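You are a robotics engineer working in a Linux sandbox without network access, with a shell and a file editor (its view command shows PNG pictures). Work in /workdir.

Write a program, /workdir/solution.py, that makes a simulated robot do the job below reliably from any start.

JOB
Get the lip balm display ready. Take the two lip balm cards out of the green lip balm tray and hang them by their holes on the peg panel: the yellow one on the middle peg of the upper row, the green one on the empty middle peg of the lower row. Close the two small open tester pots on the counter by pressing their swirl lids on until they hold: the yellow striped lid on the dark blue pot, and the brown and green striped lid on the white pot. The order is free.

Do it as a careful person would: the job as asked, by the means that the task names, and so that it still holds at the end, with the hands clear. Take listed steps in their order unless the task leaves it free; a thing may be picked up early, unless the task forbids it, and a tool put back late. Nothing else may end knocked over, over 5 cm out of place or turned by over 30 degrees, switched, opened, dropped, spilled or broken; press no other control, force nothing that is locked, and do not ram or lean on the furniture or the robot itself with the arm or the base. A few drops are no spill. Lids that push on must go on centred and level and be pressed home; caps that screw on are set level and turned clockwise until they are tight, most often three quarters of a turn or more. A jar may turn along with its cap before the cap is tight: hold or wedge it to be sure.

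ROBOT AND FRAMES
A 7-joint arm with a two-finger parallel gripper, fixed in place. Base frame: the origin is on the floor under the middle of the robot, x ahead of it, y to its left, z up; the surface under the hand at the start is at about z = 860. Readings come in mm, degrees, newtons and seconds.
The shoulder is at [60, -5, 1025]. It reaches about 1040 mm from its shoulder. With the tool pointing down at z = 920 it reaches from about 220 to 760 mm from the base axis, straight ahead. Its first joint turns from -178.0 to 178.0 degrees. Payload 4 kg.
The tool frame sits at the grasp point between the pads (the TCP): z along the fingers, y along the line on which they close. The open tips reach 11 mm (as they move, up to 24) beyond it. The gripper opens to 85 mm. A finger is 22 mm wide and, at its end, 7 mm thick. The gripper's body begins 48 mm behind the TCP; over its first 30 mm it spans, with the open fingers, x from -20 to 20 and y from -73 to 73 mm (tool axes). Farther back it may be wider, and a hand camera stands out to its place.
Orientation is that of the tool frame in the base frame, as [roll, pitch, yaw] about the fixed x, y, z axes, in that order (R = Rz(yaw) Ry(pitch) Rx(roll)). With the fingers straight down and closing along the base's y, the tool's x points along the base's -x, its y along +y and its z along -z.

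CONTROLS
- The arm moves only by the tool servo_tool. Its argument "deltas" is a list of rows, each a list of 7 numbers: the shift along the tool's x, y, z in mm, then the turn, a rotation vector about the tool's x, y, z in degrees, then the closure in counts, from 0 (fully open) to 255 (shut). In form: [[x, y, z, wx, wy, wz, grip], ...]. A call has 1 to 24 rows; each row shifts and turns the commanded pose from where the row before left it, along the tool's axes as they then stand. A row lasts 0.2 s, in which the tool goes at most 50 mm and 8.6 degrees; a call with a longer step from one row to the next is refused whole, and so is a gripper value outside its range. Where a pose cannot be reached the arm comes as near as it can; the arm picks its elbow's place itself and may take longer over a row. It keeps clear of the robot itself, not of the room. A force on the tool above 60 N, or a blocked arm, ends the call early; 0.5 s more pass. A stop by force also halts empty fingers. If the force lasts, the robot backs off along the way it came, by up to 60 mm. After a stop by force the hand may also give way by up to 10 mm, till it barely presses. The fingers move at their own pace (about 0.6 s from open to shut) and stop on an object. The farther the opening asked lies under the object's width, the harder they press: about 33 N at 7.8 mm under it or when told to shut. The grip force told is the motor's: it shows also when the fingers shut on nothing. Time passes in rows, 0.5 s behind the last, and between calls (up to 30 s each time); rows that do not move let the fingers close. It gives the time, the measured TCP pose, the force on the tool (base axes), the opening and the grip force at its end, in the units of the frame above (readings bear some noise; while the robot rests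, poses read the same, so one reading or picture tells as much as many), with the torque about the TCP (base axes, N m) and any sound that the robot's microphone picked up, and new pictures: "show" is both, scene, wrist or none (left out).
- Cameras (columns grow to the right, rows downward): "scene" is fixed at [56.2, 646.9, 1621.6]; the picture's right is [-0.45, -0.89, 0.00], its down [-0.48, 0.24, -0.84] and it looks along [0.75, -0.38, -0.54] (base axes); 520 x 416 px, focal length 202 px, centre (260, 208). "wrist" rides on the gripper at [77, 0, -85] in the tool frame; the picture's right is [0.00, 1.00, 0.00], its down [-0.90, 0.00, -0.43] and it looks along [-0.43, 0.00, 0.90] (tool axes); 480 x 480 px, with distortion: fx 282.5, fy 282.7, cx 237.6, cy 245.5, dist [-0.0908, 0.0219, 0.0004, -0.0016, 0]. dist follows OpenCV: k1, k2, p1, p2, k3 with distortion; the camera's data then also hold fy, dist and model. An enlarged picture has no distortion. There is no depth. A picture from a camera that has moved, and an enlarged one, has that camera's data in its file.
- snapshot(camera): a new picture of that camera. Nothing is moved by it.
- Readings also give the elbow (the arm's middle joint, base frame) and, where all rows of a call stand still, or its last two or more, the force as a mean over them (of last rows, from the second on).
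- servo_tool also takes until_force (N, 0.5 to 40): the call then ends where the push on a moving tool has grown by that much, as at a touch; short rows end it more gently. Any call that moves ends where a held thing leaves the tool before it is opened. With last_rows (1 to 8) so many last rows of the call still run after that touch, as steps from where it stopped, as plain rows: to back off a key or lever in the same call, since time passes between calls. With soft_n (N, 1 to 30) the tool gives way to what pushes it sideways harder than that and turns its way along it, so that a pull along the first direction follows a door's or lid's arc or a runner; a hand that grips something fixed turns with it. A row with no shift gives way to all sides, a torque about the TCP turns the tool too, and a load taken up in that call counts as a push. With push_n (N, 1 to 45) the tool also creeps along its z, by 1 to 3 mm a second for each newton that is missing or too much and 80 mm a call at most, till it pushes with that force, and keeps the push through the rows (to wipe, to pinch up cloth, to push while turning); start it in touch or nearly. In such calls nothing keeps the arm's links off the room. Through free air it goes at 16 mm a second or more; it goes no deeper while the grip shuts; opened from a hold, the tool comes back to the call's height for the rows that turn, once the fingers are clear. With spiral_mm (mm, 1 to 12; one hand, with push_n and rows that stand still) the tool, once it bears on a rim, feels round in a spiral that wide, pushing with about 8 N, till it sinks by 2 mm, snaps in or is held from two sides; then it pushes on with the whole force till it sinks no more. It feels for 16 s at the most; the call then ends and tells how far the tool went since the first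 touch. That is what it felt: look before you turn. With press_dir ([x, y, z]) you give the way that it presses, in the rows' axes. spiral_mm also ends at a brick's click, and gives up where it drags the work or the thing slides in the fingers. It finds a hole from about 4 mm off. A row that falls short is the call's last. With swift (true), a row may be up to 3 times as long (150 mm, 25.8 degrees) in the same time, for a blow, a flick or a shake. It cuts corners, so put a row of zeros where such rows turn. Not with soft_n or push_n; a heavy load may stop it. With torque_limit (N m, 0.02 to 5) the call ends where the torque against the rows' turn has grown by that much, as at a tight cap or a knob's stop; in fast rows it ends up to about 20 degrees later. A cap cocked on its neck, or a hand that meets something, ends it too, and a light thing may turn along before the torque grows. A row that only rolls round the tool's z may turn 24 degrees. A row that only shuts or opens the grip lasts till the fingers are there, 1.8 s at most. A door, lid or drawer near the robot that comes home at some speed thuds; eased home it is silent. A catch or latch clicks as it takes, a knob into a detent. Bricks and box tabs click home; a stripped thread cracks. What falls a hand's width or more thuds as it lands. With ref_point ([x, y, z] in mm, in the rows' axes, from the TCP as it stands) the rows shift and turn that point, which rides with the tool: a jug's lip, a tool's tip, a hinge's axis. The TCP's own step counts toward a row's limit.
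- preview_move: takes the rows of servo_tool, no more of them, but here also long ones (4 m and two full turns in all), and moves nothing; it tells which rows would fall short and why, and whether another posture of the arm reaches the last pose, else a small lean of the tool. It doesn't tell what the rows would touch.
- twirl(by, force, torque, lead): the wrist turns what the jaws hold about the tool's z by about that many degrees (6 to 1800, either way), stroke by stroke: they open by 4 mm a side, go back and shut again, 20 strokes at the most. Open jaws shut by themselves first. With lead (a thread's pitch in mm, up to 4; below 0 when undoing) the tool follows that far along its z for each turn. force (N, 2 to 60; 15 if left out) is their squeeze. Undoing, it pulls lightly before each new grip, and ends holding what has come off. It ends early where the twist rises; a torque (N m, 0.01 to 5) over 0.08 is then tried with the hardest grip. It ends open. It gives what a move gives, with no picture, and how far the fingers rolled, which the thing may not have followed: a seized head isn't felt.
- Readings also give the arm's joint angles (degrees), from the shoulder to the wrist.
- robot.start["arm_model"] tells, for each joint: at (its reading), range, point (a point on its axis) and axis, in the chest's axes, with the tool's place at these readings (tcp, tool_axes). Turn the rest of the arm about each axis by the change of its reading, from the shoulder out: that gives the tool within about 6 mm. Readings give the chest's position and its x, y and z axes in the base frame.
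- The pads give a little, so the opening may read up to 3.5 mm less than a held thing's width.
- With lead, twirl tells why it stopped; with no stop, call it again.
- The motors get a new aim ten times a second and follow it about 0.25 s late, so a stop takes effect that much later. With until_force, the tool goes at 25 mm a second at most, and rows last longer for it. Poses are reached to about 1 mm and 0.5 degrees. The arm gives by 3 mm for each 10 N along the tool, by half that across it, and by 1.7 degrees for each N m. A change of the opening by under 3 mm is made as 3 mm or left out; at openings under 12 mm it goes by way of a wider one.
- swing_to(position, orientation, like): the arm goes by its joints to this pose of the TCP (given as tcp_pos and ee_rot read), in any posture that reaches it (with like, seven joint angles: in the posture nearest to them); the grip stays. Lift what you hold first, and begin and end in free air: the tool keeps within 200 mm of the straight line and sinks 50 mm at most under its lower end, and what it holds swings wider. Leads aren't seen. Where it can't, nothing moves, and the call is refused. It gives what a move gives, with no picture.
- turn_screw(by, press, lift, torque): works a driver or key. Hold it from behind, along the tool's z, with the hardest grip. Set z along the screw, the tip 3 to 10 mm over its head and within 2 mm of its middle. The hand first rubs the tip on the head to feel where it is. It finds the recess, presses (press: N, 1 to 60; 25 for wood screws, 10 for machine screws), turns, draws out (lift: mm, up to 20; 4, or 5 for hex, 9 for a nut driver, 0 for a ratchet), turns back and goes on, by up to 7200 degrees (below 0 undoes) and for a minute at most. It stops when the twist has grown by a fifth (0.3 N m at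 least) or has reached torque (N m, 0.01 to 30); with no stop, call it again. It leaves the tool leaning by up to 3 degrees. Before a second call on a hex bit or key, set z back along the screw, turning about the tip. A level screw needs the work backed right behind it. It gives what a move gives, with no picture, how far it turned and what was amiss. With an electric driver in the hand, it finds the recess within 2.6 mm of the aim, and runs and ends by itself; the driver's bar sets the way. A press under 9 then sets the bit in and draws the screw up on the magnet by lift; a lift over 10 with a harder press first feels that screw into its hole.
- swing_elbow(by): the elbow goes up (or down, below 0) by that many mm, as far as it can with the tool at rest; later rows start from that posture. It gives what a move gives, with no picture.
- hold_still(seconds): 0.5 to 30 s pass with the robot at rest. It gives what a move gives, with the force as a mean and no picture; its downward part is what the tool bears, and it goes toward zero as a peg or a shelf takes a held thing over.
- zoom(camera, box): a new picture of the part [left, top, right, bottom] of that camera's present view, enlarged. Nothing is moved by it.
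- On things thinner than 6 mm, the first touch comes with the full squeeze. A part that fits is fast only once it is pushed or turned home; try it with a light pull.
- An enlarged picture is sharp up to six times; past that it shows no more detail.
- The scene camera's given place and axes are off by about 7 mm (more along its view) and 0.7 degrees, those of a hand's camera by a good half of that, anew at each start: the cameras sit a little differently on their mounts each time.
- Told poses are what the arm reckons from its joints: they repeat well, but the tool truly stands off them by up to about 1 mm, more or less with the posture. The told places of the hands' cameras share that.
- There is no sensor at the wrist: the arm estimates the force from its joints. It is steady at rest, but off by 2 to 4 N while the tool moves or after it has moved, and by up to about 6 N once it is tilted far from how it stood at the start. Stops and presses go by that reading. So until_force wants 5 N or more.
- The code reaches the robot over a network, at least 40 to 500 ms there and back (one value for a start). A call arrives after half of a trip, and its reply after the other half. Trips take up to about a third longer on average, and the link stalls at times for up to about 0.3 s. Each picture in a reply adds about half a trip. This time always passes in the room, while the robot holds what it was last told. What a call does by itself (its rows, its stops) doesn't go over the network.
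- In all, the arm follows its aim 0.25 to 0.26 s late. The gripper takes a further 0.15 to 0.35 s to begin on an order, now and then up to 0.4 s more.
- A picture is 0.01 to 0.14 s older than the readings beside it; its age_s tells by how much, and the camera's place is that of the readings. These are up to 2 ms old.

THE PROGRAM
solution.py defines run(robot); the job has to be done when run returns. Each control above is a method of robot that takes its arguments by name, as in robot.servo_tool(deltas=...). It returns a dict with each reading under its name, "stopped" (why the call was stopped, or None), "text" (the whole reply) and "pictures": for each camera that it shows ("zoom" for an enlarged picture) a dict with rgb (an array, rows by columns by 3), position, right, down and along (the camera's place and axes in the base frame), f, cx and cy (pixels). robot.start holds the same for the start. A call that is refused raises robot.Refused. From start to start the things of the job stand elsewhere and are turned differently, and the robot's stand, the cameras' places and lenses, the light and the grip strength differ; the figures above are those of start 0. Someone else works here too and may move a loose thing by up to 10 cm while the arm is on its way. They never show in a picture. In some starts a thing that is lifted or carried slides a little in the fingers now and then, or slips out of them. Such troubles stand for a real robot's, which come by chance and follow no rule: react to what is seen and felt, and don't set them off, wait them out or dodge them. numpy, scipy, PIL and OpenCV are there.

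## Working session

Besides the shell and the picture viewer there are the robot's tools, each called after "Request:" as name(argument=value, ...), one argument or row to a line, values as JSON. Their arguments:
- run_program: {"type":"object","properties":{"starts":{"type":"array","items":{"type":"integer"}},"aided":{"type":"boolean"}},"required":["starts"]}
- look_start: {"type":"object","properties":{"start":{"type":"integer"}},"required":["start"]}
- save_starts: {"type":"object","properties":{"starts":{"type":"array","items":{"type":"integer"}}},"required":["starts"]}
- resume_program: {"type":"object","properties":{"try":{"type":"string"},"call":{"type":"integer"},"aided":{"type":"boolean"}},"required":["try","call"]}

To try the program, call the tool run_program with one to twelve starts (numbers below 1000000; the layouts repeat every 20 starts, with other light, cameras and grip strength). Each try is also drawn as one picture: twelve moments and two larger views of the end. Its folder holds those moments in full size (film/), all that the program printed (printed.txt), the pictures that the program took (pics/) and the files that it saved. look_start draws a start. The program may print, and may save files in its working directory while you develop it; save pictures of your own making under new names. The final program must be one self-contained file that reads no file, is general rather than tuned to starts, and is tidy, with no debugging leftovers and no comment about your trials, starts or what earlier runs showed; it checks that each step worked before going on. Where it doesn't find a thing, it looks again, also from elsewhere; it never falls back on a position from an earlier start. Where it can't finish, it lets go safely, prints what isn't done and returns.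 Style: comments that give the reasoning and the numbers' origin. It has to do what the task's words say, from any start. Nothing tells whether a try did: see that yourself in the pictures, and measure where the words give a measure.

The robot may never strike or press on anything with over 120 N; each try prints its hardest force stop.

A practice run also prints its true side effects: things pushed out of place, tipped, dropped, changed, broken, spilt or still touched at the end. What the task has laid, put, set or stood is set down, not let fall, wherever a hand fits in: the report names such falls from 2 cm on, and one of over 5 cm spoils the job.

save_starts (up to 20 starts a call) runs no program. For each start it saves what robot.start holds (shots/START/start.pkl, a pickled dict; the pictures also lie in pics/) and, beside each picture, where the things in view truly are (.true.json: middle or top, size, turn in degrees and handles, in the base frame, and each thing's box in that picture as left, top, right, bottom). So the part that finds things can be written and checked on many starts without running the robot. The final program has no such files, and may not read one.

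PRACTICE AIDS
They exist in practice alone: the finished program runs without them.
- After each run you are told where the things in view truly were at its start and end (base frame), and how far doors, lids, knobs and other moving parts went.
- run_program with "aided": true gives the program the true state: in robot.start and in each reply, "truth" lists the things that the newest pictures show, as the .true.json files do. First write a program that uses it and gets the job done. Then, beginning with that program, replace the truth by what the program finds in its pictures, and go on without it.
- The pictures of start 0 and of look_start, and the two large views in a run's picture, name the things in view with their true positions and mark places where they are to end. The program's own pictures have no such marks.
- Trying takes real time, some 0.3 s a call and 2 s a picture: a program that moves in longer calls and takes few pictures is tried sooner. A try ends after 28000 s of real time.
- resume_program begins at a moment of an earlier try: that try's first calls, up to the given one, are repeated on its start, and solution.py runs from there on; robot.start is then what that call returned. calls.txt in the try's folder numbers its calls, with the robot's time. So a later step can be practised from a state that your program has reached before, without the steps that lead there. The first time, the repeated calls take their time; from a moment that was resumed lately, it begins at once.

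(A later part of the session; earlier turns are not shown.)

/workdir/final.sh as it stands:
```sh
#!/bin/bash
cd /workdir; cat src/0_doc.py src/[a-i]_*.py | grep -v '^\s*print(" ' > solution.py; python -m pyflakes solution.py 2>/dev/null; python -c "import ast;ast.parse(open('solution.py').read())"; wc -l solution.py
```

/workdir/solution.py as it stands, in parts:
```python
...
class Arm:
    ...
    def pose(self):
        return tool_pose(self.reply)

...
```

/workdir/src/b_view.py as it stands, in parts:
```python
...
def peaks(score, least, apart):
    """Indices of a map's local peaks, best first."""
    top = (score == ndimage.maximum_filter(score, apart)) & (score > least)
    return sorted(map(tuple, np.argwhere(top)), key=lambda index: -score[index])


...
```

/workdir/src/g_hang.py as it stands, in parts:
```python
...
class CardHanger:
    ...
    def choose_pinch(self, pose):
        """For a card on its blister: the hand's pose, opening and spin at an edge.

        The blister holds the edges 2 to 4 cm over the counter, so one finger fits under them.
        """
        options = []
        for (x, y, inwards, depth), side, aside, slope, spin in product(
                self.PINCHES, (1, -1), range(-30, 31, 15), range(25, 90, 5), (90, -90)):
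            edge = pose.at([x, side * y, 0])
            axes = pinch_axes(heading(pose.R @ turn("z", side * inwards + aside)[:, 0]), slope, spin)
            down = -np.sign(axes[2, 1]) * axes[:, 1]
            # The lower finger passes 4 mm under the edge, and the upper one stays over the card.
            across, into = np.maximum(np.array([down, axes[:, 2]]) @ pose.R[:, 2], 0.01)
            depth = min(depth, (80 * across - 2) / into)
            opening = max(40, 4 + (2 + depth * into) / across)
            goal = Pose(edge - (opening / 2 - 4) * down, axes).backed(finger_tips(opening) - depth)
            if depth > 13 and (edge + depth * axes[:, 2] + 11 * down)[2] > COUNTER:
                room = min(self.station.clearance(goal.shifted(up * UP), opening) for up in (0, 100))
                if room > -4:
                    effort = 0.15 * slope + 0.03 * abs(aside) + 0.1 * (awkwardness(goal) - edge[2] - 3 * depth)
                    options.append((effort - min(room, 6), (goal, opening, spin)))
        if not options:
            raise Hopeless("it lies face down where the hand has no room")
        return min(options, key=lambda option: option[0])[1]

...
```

```bash
cd /workdir && cat src/b_view.py
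```

```text
# ---------------------------------------------------------------- pictures

class View:
    """A wrist picture with its camera. Colours are relative to the counter's."""

    def __init__(self, picture, mount=ORIGIN, mount_error=ORIGIN, white=200.0, opening=np.inf):
        self.opening = opening
        self.rgb = (picture["rgb"] / white).astype(np.float32)
        axes = np.column_stack([picture["right"], picture["down"], picture["along"]])
        told = Pose(np.array(picture["position"], float), axes)
        self.tool = told * mount.inverse()
        self.camera = told * mount_error
        self.focal = np.array([picture["f"], picture.get("fy", picture["f"])])
        self.centre = np.array([picture["cx"], picture["cy"]])
        self.dist = np.array(picture.get("dist", np.zeros(5)), float)

    def local(self, points):
        return (np.asarray(points, float) - self.camera.p) @ self.camera.R

    def pixels(self, points):
        local = self.local(points)
        depth = np.maximum(local[..., 2], 1.0)
        # Far outside the picture the lens polynomial means nothing.
        x, y = np.clip(local[..., 0] / depth, -2, 2), np.clip(local[..., 1] / depth, -2, 2)
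        k1, k2, p1, p2, k3 = self.dist
        r2 = x * x + y * y
        gain = 1 + r2 * (k1 + r2 * (k2 + r2 * k3))
        bent = np.stack([x * gain + 2 * p1 * x * y + p2 * (r2 + 2 * x * x),
                         y * gain + 2 * p2 * x * y + p1 * (r2 + 2 * y * y)], -1)
        return bent * self.focal + self.centre

    def rays(self, pixels):
        matrix = np.array([[self.focal[0], 0, self.centre[0]],
                           [0, self.focal[1], self.centre[1]], [0, 0, 1]])
        flat = cv2.undistortPoints(np.array(pixels, float).reshape(-1, 1, 2), matrix, self.dist)
        return np.c_[flat[:, 0], np.ones(len(flat))] @ self.camera.R.T

    def shows(self, points):
        """Which points lie in the picture and are not hidden by the gripper."""
        x, y, z = np.moveaxis(self.local(points), -1, 0)
        pixels = self.pixels(points)
        inside = np.all((pixels > 2) & (pixels < np.array(self.rgb.shape[1::-1]) - 3), -1) & (z > 1)
        # The finger tips, 115 to 130 mm from the lens, rise the higher in the picture
        # the more they are shut; the palm fills its bottom.
        above = y < np.interp(self.opening, [30, 60, 85], [0.08, 0.11, 0.17]) * z
        between = (np.abs(x) < self.opening / 2 / 130 * z) & (y < 0.55 * z)
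        return inside & (above | between)

    def colours(self, points):
        return sample(self.rgb, self.pixels(points))


def sample(image, pixels):
    """An image's values at any array of pixel places."""
    count = pixels.size // 2
    rows = np.resize(pixels.astype(np.float32), (count // 1024 + 1, 1024, 2))
    values = cv2.remap(image, rows, None, cv2.INTER_LINEAR, borderMode=cv2.BORDER_REPLICATE)
    return values.reshape(-1, *image.shape[2:])[:count].reshape(pixels.shape[:-1] + image.shape[2:])


# An outline is an array of points on a thing's edges, each with a second point
# 1 mm farther along the edge.

def line(start, end, spacing=4.0):
    start, end = np.array(start, float), np.array(end, float)
    size = length(end - start)
    points = np.linspace(start, end, max(2, int(size / spacing) + 1))
    return np.stack([points, points + (end - start) / size], 1)


def arc(centre, radius, first=0, last=360, spacing=10):
    angles = np.radians(np.arange(first + spacing / 2, last, spacing))
    out = np.c_[np.cos(angles), np.sin(angles), 0 * angles]
    points = centre + radius * out
    return np.stack([points, points + np.cross(UP, out)], 1)


def mirrored(*parts):
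    """The outlines together with their mirror images in the plane y = 0."""
    half = np.concatenate(parts)
    return np.concatenate([half, half * [1, -1, 1]])


def across(view, edges):
    """Where edges lie in a picture, their normals there, and pixels per mm."""
    pixels = view.pixels(edges)
    along = pixels[:, 1] - pixels[:, 0]
    along /= np.linalg.norm(along, axis=1, keepdims=True) + 1e-9
    scale = view.focal[0] / np.maximum(view.local(edges[:, 0])[:, 2], 1.0)
    return pixels[:, 0], along[:, ::-1] * [1, -1], scale


def contrast(view, pixels, normals, scale, gap=0.12):
    """The colour step between gap mm on either side of edges, over about 1 mm along them."""
    along = normals[..., ::-1] * [1, -1] * np.maximum(0.4 * scale, 1.0)[..., None]
    gap = normals * np.maximum(gap * scale, 1.0)[..., None]
    step = sum(sample(view.rgb, pixels + k * along + gap) - sample(view.rgb, pixels + k * along - gap)
               for k in (-1, 0, 1))
    return np.linalg.norm(step, axis=-1) / 3


def edge_scores(views, outline, pose, offsets, clear, gap):
    """How much contrast an outline lies on at each of these offsets."""
    edges = pose.at(outline)
    score = np.zeros(len(offsets))
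    for view in views:
        shown = edges[view.shows(edges[:, 0])]
        if len(shown):
            _, normals, scale = across(view, shown)
            steps = contrast(view, view.pixels(shown[:, 0] + offsets[:, None]), normals, scale, gap)
            score += np.tanh(steps / clear).sum(1)
    return score


def slide_outline(views, outline, pose, offsets, clear=0.1, gap=0.12):
    """The pose shifted by that offset at which the outline lies on most contrast."""
    return pose.shifted(offsets[np.argmax(edge_scores(views, outline, pose, offsets, clear, gap))])


def grid(*axes):
    """All combinations of the given x, y and z values."""
    return np.stack(np.meshgrid(*axes, indexing="ij"), -1).reshape(-1, len(axes)).astype(float)


def span(reach, spacing):
    count = int(round(reach / spacing))
    return np.arange(-count, count + 1) * spacing


def fit_outline(views, outline, pose, spread, reaches, clear=0.1):
    """Move an outline onto the edges nearby, searching less far each time.

    spread tells how far the pose may be off in each of its six freedoms (0 holds
    one fixed), clear the contrast of a good edge. Returns the pose and the share
    of the outline in view that ends on an edge.
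    """
    spread = np.array(spread, float)
    free, step, support = spread > 0, np.zeros(6), 0.0
    for reach in reaches:
        found = []
        for view in views:
            edges = pose.changed(step).at(outline)
            shown = view.shows(edges[:, 0])
            if shown.sum() < 4:
                continue
            pixels, normals, scale = across(view, edges[shown])
            reach_px = np.maximum(reach * scale, 2.0)
            shifts = np.linspace(-1, 1, 41)[:, None] * reach_px
            steps = contrast(view, pixels + shifts[..., None] * normals, normals, scale)
            best = np.argmax(steps * (1 - 0.5 * (shifts / reach_px) ** 2), 0)
            peak = steps[best, np.arange(len(best))]
            # The middle of the peak's upper part is steadier than its top.
            near = np.abs(np.arange(41)[:, None] - best) <= 10
            mass = np.maximum(steps - 0.6 * peak, 0) * near + 1e-9
            shift = (mass * shifts).sum(0) / mass.sum(0)
            found.append((view, outline[shown, 0], pixels + shift[:, None] * normals,
                          normals / reach_px[:, None], np.minimum(peak / clear, 1.0)))
        if not found:
            return pose, 0.0
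        weights = np.concatenate([item[-1] for item in found])

        def misses(step):
            moved = pose.changed(step)
            return np.concatenate([((view.pixels(moved.at(points)) - hits) * normals).sum(1)
                                   for view, points, hits, normals, _ in found])

        for _ in range(4):
            miss = misses(step)
            slopes = np.column_stack([(misses(step + 0.01 * unit) - miss) / 0.01 for unit in np.eye(6)[free]])
            trust = weights / (0.25 ** 2 + miss ** 2)
            normal = slopes.T @ (slopes * trust[:, None]) + np.diag(spread[free] ** -2)
            step[free] -= np.linalg.solve(normal, slopes.T @ (trust * miss) + step[free] / spread[free] ** 2)
        support = float(np.mean((np.abs(misses(step)) < 0.35) & (weights > 0.5)))
    return pose.changed(step), support


# The open fingers as the wrist camera sees them: the end of each pad with its
# rounded corner, and its lower edge (tool axes).
FINGERS = mirrored(line([10.0, 43.5, 9.5], [10.0, 48.0, 9.5], 0.5),
                   line([7.0, 42.5, 11.0], [-5.0, 42.5, 11.0], 1.5),
                   line([-11.0, 42.5, 2.0], [-11.0, 42.5, -14.0], 2.0))


def find_mount_error(pictures, mount):
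    """How the camera is shifted and rolled on its mount, seen from the open fingers.

    The fingers are the same in all pictures, so keeping each pixel's brightest
    value leaves them dark on a light ground.
    """
    view = View(dict(pictures[0], rgb=np.max([p["rgb"] for p in pictures], 0)), mount)
    fingers = mount.inverse().at(FINGERS)
    offsets = grid(span(9, 0.6), span(9, 0.6), span(15, 1.5)) @ view.camera.R.T
    pose = slide_outline([view], fingers, view.camera, offsets, 0.5)
    pose, support = fit_outline([view], fingers, pose, [3, 3, 3, 0, 0, 1], (1.5, 1.0, 0.8), 0.15)
    return pose.inverse() * view.camera if support > 0.5 else ORIGIN


def find_white(pictures):
    """The counter's colour: of all light things it is the least warm large one."""
    rgb = np.concatenate([p["rgb"][:280].reshape(-1, 3) for p in pictures]).astype(float)
    # Overexposed pixels have lost their colour.
    rgb = rgb[rgb.max(1) < 250]
    light = rgb[rgb.sum(1) > 0.75 * np.percentile(rgb.sum(1), 90)]
    coolness = light[:, 2] / light[:, 0]
    return np.median(light[coolness >= np.percentile(coolness, 75)], 0)


# Glare adds grey, so colours are told apart by differences, not by ratios.

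def yellowness(rgb):
    """Counts the brown tray and the beige floor as nothing."""
    red, green, blue = np.moveaxis(rgb, -1, 0)
    return green - blue - np.abs(red - green)


def lemonness(rgb):
    """The yellow card holds 0.35 times as much blue as red, the yellow returns bin only 0.2."""
    return np.minimum(yellowness(rgb), 2.5 * (rgb[..., 2] - 0.23 * rgb[..., 0]))


def greenness(rgb):
    return rgb[..., 1] - rgb[..., 0]


def brightness(rgb):
    return rgb.mean(-1)


def tint(rgb):
    return rgb.max(-1) - rgb.min(-1)


def ink(rgb):
    """How dark the fine print is in a picture, where it stands well inside white paper."""
    grey, soft = brightness(rgb), cv2.GaussianBlur(rgb, (0, 0), 3.5)
    paper = cv2.morphologyEx(grey, cv2.MORPH_CLOSE, np.ones((11, 11))) + 1e-3
    white = (tint(soft) < 0.12) & (brightness(soft) > np.maximum(0.42 * ndimage.maximum_filter(grey, 25), 0.25))
    # The grain alone makes up to 0.03.
    return cv2.GaussianBlur((1 - grey / paper) * ndimage.minimum_filter(white, 9), (0, 0), 1.5) - 0.03


def plan(view, height, spacing, centre=None, reach=450):
    """A picture redrawn as a level map: its points, their colours, which are in view."""
    if centre is None:
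        ray = view.rays([[view.centre[0], 0.7 * view.centre[1]]])[0]
        centre = view.camera.p + ray * (height - view.camera.p[2]) / min(ray[2], -0.3)
    steps = span(reach, spacing)
    points = grid(centre[0] + steps, centre[1] + steps, [height]).reshape(len(steps), len(steps), 3)
    return points, view.colours(points), view.shows(points)


def peaks(score, least, apart):
    """Indices of a map's local peaks, best first."""
    top = (score == ndimage.maximum_filter(score, apart)) & (score > least)
    return sorted(map(tuple, np.argwhere(top)), key=lambda index: -score[index])


class Pattern:
    """Points of a thing where a colour measure is high, and others where it is low.

    The measure is cut off at full, so that a match scores 1 at best in any light.
    A flat thing's pattern shows only on the side that it is facing.
    """

    def __init__(self, measure, full, high, low, facing=(0, 0, 0)):
        self.facing = np.array(facing)
        self.measure = lambda view: cv2.GaussianBlur(np.clip(measure(view.rgb) / full, 0, 1) - 0.5, (0, 0), 1.0)
        self.points = np.concatenate([high, low])
        self.weights = np.r_[np.full(len(high), 1 / len(high)), np.full(len(low), -1 / len(low))]

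    def patches(self, view, height, size):
        """Places at one height where the measure is high over about size mm, with their scores."""
        points, _, shown = plan(view, height, size / 10)
        score = cv2.GaussianBlur(sample(self.measure(view) + 0.5, view.pixels(points)) * shown, (0, 0), 5)
        return [(float(score[index]), points[index]) for index in peaks(score, 0.12, 15)]

    def match(self, views, pose, spread, rounds=12, count=400):
        """The best pose near a given one and its score, by ever narrower random trials."""
        chance = np.random.default_rng(0)
        maps = [self.measure(view) for view in views]
        steps = chance.normal(size=(4 * count, 6)) * spread
        for _ in range(rounds):
            spins = Rotation.from_rotvec(steps[:, 3:], degrees=True).as_matrix()
            points = pose.at(self.points @ spins.transpose(0, 2, 1) + steps[:, None, :3])
            faces = spins @ self.facing @ pose.R.T
            scores = np.mean([(sample(values, view.pixels(points)) * view.shows(points)) @ self.weights
                              * (faces @ (view.camera.p - pose.p) >= 0) for view, values in zip(views, maps)], 0)
            best = steps[np.argsort(-scores)[:count // 10]]
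            mixes = chance.integers(len(best), size=(3, count))
            steps = np.r_[best, best[mixes[0] // 2] + 0.6 * (best[mixes[1]] - best[mixes[2]])]
        return pose.changed(best[0]), float(scores.max())
```

```bash
cd /workdir && cat src/c_round.py src/d_card.py
```

```text
# ---------------------------------------------------------------- lids and pots

Round = namedtuple("Round", "name is_lid")
YELLOW_LID = Round("yellow lid", True)
GREEN_LID = Round("brown and green lid", True)
BLUE_POT = Round("dark blue pot", False)
WHITE_POT = Round("white pot", False)


def spot_round_things(view):
    """For each lid and pot, the places in a wide picture that look like it, with scores."""
    spacing = 2.0
    points, rgb, shown = plan(view, COUNTER + 10, spacing)
    rgb = cv2.GaussianBlur(rgb, (0, 0), 0.6)

    def ring(radius):
        shifts = arc(np.zeros(3), radius / spacing, spacing=45)[:, 0, :2]
        return np.array([cv2.warpAffine(rgb, np.array([[1, 0, x], [0, 1, y]]), rgb.shape[:2])
                         for x, y in shifts])

    # They stand on bare counter, whose shade and tinge vary a little; colours count relative to it.
    ground = np.maximum(np.median(ring(29), 0), 0.55)
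    shade = brightness(ground)[..., None]
    ground = np.clip(ground, 0.95 * shade, 1.05 * shade)
    core, band, wall, rim, shadow, around = (ring(radius) / ground for radius in (6, 9.5, 13, 15.5, 19, 29))
    body = (core + band + wall) / 3
    light = np.minimum(brightness(core), brightness(around))
    spoilt = 2 * tint(around) + np.maximum(0.8 - brightness(around), 0)
    spoilt += 0.1 * spoilt.mean(0)
    scores = {
        YELLOW_LID: 0.22 - np.abs(yellowness(body) - 0.22) - spoilt,
        GREEN_LID: np.maximum(greenness(body), 0) + 0.2 * (1 - brightness(body)) - spoilt
        - 0.3 * np.abs(brightness(core) - brightness(band)),
        BLUE_POT: light - np.minimum(brightness(wall), brightness(rim)) - tint(core) - spoilt,
        WHITE_POT: np.minimum(light, brightness(wall) + 0.05) - brightness(shadow) - 0.2 * (tint(body) + spoilt),
    }
    spots = {}
    for kind, by_direction in scores.items():
        # Two of the eight directions may be spoilt by a neighbour or by the counter's edge.
        score = np.where(shown, np.sort(by_direction, 0)[2:5].mean(0), -1)
        spots[kind] = [(float(score[index]), points[index] - 10 * UP) for index in peaks(score, 0.02, 15)[:8]]
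    return spots


# Their frames stand on the counter, x towards the camera, which sees the near half of
# each ring. A lid is widest 2.3 mm over its rim. A pot's rings are its foot, its
# shoulder, its neck and the balm in it.
LID_EDGES = arc([0, 0, 2.3], 16.1, -100, 100, 5)
POT_WALL = np.concatenate([arc([0, 0, 0.3], 15.9, -80, 80, 5), arc([0, 0, 8.0], 15.9, -100, 100, 5)])
POT_EDGES = np.concatenate([POT_WALL, arc([0, 0, 12.1], 12.5), arc([0, 0, 12.3], 11.0)])


def fit_round(view, edges, place, reach):
    """Where a lid or pot stands within reach of a place, and its share of matched edges."""
    pose = upright(place, heading(view.camera.p - place))
    for far, spacing in ((reach, 0.8), (1.2, 0.3)):
        offsets = grid(span(far, spacing), span(far, spacing), [0])
        pose = slide_outline([view], edges, pose, offsets, 0.15, 0.6 * spacing)
    pose, support = fit_outline([view], edges, pose, [2, 2, 0, 0, 0, 0], (1.0, 0.6), 0.04)
    return pose.p, support


def identify_round(view, place):
    """Which lid or pot stands there, by its stripes and the colours of flank and middle."""
    pose = upright(place, heading(view.camera.p - place))
    flank = view.colours(pose.at(arc([0, 0, 7], 14.5, -80, 80)[:, 0])).mean(0)
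    middle = view.colours(pose.at(grid(span(5, 0.5), span(5, 0.5), [14])))
    # The colours of a pot's balm scatter by 0.05 at most, those of a swirl by 0.3 or more.
    if length(middle.std(0)) < 0.14:
        # The blue pot is a quarter as bright as its balm, the white one three quarters.
        shade = brightness(flank) / (brightness(middle).mean() + 1e-3)
        is_pot = brightness(middle).mean() > 0.65 and yellowness(flank) < 0.1
        return (WHITE_POT if shade > 0.5 else BLUE_POT) if is_pot else None
    cone = view.colours(pose.at([arc([0, 0, 27 - 1.5 * radius], radius)[:, 0] for radius in range(4, 14)]))
    # From ring to ring a swirl changes by about 0.3, a stain, coin or key by under 0.1.
    if np.median(np.linalg.norm(np.diff(cone, axis=0), axis=-1).mean(0)) < 0.15:
        return None
    return YELLOW_LID if yellowness(flank) > 0.1 else GREEN_LID if greenness(middle).mean() > 0.04 else None


def find_swirl(view, place):
    """The middle of a lid that covers part of the pot at this place, or None.

    Yellow, brown and green hold at most 0.65 times as much blue as red or green,
    the balm 0.85 times, and both pots more.
    """
    points, rgb, _ = plan(view, COUNTER + 16, 1.0, place, 36)
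    distance = np.linalg.norm((points - place)[..., :2], axis=-1)
    swirl = (rgb[..., 2] < 0.75 * rgb[..., :2].max(-1)) & (distance < 36)
    return points[swirl].mean(0) - 16 * UP if swirl[distance < 14].mean() > 0.1 else None


# ---------------------------------------------------------------- cards and pegs

# A card's frame: origin in the middle of its printed face, x towards the slot, z out
# of the face. The card measures 125 by 90 mm, its slot 8.3 by 27.4 mm.
SLOT = np.array([48.6, 0.0, 0.0])
SLOT_EDGES = mirrored(line([52.75, 1, 0], [52.75, 9, 0], 2), line([44.45, 1, 0], [44.45, 9, 0], 2),
                      arc([48.6, 9.55, 0], 4.15, 0, 180, 30))
CARD_EDGES = np.concatenate([SLOT_EDGES, mirrored(line([-5, 45, 0], [58, 45, 0], 3),
                                                  line([62.5, 1.5, 0], [62.5, 41, 0], 3))])
# The fingers hide the foot of a held card.
WHOLE_CARD = np.concatenate([CARD_EDGES, mirrored(line([-58, 45, 0], [-9, 45, 0], 4),
                                                  line([-62.5, 2, 0], [-62.5, 41, 0], 4))])


def front_pattern(hue):
    """The card's colour along its rim, but not outside, in the slot or on the foot band."""
    inside = mirrored(line([-40, 41, 0], [58, 41, 0], 7), line([58, 3, 0], [58, 35, 0], 6),
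                      line([48, 19, 0], [48, 33, 0], 6), line([0, 33, 0], [24, 33, 0], 8))
    outside = mirrored(line([-40, 49, 0], [62, 49, 0], 7), line([66.5, 3, 0], [66.5, 42, 0], 6),
                       line([48.6, 1, 0], [48.6, 10, 0], 1.5), line([-55, 20, 0], [-55, 41, 0], 7))
    return Pattern(hue, 0.15, inside[:, 0], outside[:, 0], UP)


# Both cards have a white back with a title, four lines of text and a bar code.
CARD_BACK = Pattern(
    ink, 0.08,
    mirrored(line([34.5, 3, 0], [34.5, 31, 0], 7), *(line([x, 3, 0], [x, 24, 0], 7) for x in (8, 13, 18)),
             *(line([x, 2, 0], [x, 18, 0], 4) for x in (-20, -26, -33)))[:, 0],
    mirrored(*(line([x, 3, 0], [x, 33, 0], 6) for x in (26.5, -4, -12, -48, -56)),
             line([-56, 41, 0], [56, 41, 0], 10), line([-38, 28, 0], [-16, 28, 0], 5))[:, 0], -UP)

Card = namedtuple("Card", "name front drop")
YELLOW_CARD = Card("yellow card", front_pattern(lemonness), 0.0)
GREEN_CARD = Card("green card", front_pattern(greenness), 180.0)


def fit_card(views, pose, edges=WHOLE_CARD):
    return fit_outline(views, edges, pose, [3, 3, 5, 6, 6, 3], (4, 2, 1))


def grounded(pose, view):
    """A squeezed card looks smaller, as if it lay under the counter; this puts it back on top."""
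    if pose.R[2, 2] < 0.97 or pose.p[2] > COUNTER - 2:
        return pose
    sight = pose.p - view.camera.p
    # The tray's floor is 3 mm thick.
    return upright(pose.p + sight * (COUNTER + 3 - pose.p[2]) / sight[2], heading(pose.R[:, 0]))


def search_card(side, views, place):
    """The pose of a card that shows this side near a place, and how well it matches (to 1)."""
    views = [view for view in views if view.shows(place)]
    if not views:
        return None, 0.0
    found = []
    # A card that falls from its peg lands on its foot, and may stay leaning on a box.
    for lean in (0, 50):
        for yaw in range(0, 360, 60):
            axes = turn("z", yaw) @ turn("y", -lean) @ turn("x", angle_between(side.facing, UP))
            guess = Pose(place + 0.4 * lean * UP, axes)
            pose, score = side.match(views, guess, [20, 20, 20, 30, 30, 20], 16, 300)
            pose, support = fit_card(views, pose)
            found.append((pose, (score + support) / 2))
        best = max(found, key=lambda fit: fit[1])
        if best[1] > 0.85:
            break
    return best


# The panel's frame: origin at the tip of the upper middle peg, x into the panel.
# The green header, 700 by 100 mm, stands 136 mm behind that tip and 75 mm over it.
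TIP_HEIGHT = 1367.4
HEADER = Pattern(
    greenness, 0.15,
    mirrored(line([136, 10, 84], [136, 330, 84], 40), line([136, 10, 166], [136, 330, 166], 40),
             line([136, 338, 85], [136, 338, 165], 10))[:, 0],
    mirrored(line([136, 10, 62], [136, 330, 62], 40), line([136, 10, 190], [136, 330, 190], 40),
             line([136, 365, 85], [136, 365, 165], 10))[:, 0])
HEADER_EDGES = mirrored(line([136, 10, 75], [136, 340, 75], 20), line([136, 10, 175], [136, 340, 175], 20),
                        line([136, 350, 80], [136, 350, 170], 5))

# A peg is a 4 mm rod whose last 13 mm are bent up by 35 degrees. The frame of its tip
# has z out of the end face and x upwards, just like a card that is ready to go on.
BEND = 35.0
TIP = Pose(np.zeros(3), turn("y", BEND - 90))
TIP_EDGES = np.concatenate([arc(np.zeros(3), 1.92, spacing=15),
                            line([1.9, 0, -3], [1.9, 0, -8], 2), line([-1.9, 0, -3], [-1.9, 0, -11], 2),
                            mirrored(line(*TIP.inverse().at([[15, 1.9, -7.4], [51, 1.9, -7.4]]), 4))])


def find_panel(view):
    """The panel's pose, from its header, and the share of the header that matches."""
    blobs, _ = ndimage.label(greenness(view.rgb) > 0.12)
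    largest = 1 + np.argmax(np.bincount(blobs.ravel(), minlength=2)[1:])
    if np.sum(blobs == largest) < 1000:
        return None, 0.0
    ray = view.rays([ndimage.center_of_mass(blobs == largest)[::-1]])[0]
    middle = view.camera.p + ray * (TIP_HEIGHT + 125 - view.camera.p[2]) / min(ray[2], -0.1)
    pose = upright([*middle[:2], TIP_HEIGHT], heading(view.tool.R[:, 2])) * upright([-136, 0, 0])
    pose, score = HEADER.match([view], pose, [50, 100, 0, 0, 0, 20], rounds=30)
    return fit_outline([view], HEADER_EDGES, pose, [20, 20, 0, 0, 0, 3], (25, 12, 6, 3), 0.15)[0], score


def find_tip(views, guess):
    """The place of a peg's tip, from enlarged pictures, and its share of matched edges.

    The guess is the panel's frame at the tip. The camera's aim is off by up to a degree,
    which turns the rod by up to three, so the search also tries turns. Each picture is
    then fitted by itself, and the lines of sight are crossed.
    """
    def refine(rough):
        nearby = grid(span(1.5, 0.25), span(1.5, 0.25), [0]) @ rough.R.T
        weight, moment, supports = np.zeros((3, 3)), np.zeros(3), []
        for view in views:
            pose = slide_outline([view], TIP_EDGES, rough, nearby, 0.08, 0.25)
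            pose, support = fit_outline([view], TIP_EDGES, pose, [1, 1, 0, 0, 0, 1], (0.7, 0.6), 0.04)
            sight = (pose.p - view.camera.p) / length(pose.p - view.camera.p)
            sideways = np.eye(3) - np.outer(sight, sight)
            weight, moment = weight + sideways, moment + sideways @ pose.p
            supports.append(support)
        return np.linalg.solve(weight, moment), float(np.mean(supports))

    steps = span(15, 1.5), span(24, 0.75), span(6, 1)
    offsets = (grid(*steps) @ guess.R.T).reshape(*map(len, steps), 3)
    tips = [guess * upright([0, 0, 0], yaw) * TIP for yaw in span(4, 1)]
    scores = np.array([edge_scores(views, TIP_EDGES, tip, offsets.reshape(-1, 3), 0.08, 0.7) for tip in tips])
    scores = scores.reshape(len(tips), *offsets.shape[:3]) / (scores.max() + 1e-9)
    fits = [(refine(tips[index[0]].shifted(offsets[index[1:]])), scores[index]) for index in peaks(scores, -1, 3)[:8]]
    return max(fits, key=lambda fit: fit[0][1] + fit[1])[0]
```

```bash
cd /workdir && python - <<'E'
p='src/g_hang.py'; s=open(p).read()
s=s.replace("""            across, into = np.maximum(np.array([down, axes[:, 2]]) @ pose.R[:, 2], 0.01)
            depth = min(depth, (80 * across - 2) / into)
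            opening = max(40, 4 + (2 + depth * into) / across)
""","""            # Where that takes more than the full opening, they go in less deep; 13 mm still hold.
            cosine, sine = np.maximum(np.array([down, axes[:, 2]]) @ pose.R[:, 2], 0.01)
            depth = min(depth, (80 * cosine - 2) / sine)
            opening = max(40, 4 + (2 + depth * sine) / cosine)
""")
s=s.replace("they go in less deep; 13 mm still hold.","they go in less deep, but at least 13 mm.")
open(p,'w').write(s)
p='src/b_view.py'; s=open(p).read()
s=s.replace("def peaks(score, least, apart):","def peaks(score, least, window):").replace("ndimage.maximum_filter(score, apart)","ndimage.maximum_filter(score, window)")
open(p,'w').write(s)
E
./final.sh; awk 'length>120{print FILENAME": "FNR": "length}' solution.py; grep -n "print(" solution.py; grep -n -i "start[0-9 ]\|trial\|run [0-9]\|debug\|TODO" solution.py | grep "#\|\"\"\""; python -m pycodestyle --max-line-length=120 solution.py 2>/dev/null | head; python - <<'E'
import re,ast
s=open('/workdir/solution.py').read(); t=ast.parse(s)
names=[n.name for n in ast.walk(t) if isinstance(n,(ast.FunctionDef,ast.ClassDef))]+[x.id for n in t.body if isinstance(n,ast.Assign) for tg in n.targets for x in ast.walk(tg) if isinstance(x,ast.Name)]
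print([n for n in names if len(re.findall(r'\b'+n+r'\b',s))<2])
print([m.start() for m in re.finditer(r'\n\n\n\n',s)], [s[:m.start()].count('\n') for m in re.finditer(r'[^\n]\n\n# -----',s)])
E
```

```text
1628 solution.py
1604:            print(f"{things[0].name}: {mishap}")
1616:        print(f"Nothing is done: {failure}.")
1626:        print(f"Not done: {name} ({failure})." if failure else f"Done: {name}.")
372:        """The best pose near a given one and its score, by ever narrower random trials."""
['run', '__mul__']
[] [384]
```

```bash
cd /workdir && sed -i '1i\\' src/c_round.py && sed -i 's/by ever narrower random trials/by ever narrower random sampling/' src/b_view.py && ./final.sh && python - <<'E'
import re
s=open('/workdir/solution.py').read()
print([m.start() for m in re.finditer(r'\n\n\n\n',s)], [s[:m.start()].count('\n') for m in re.finditer(r'[^\n]\n\n# -----',s)])
E
md5sum solution.py; cp solution.py old/final_075.py
```

```text
1629 solution.py
[] []
eabe0d9547537ee16e58336dec2b7376  solution.py
```

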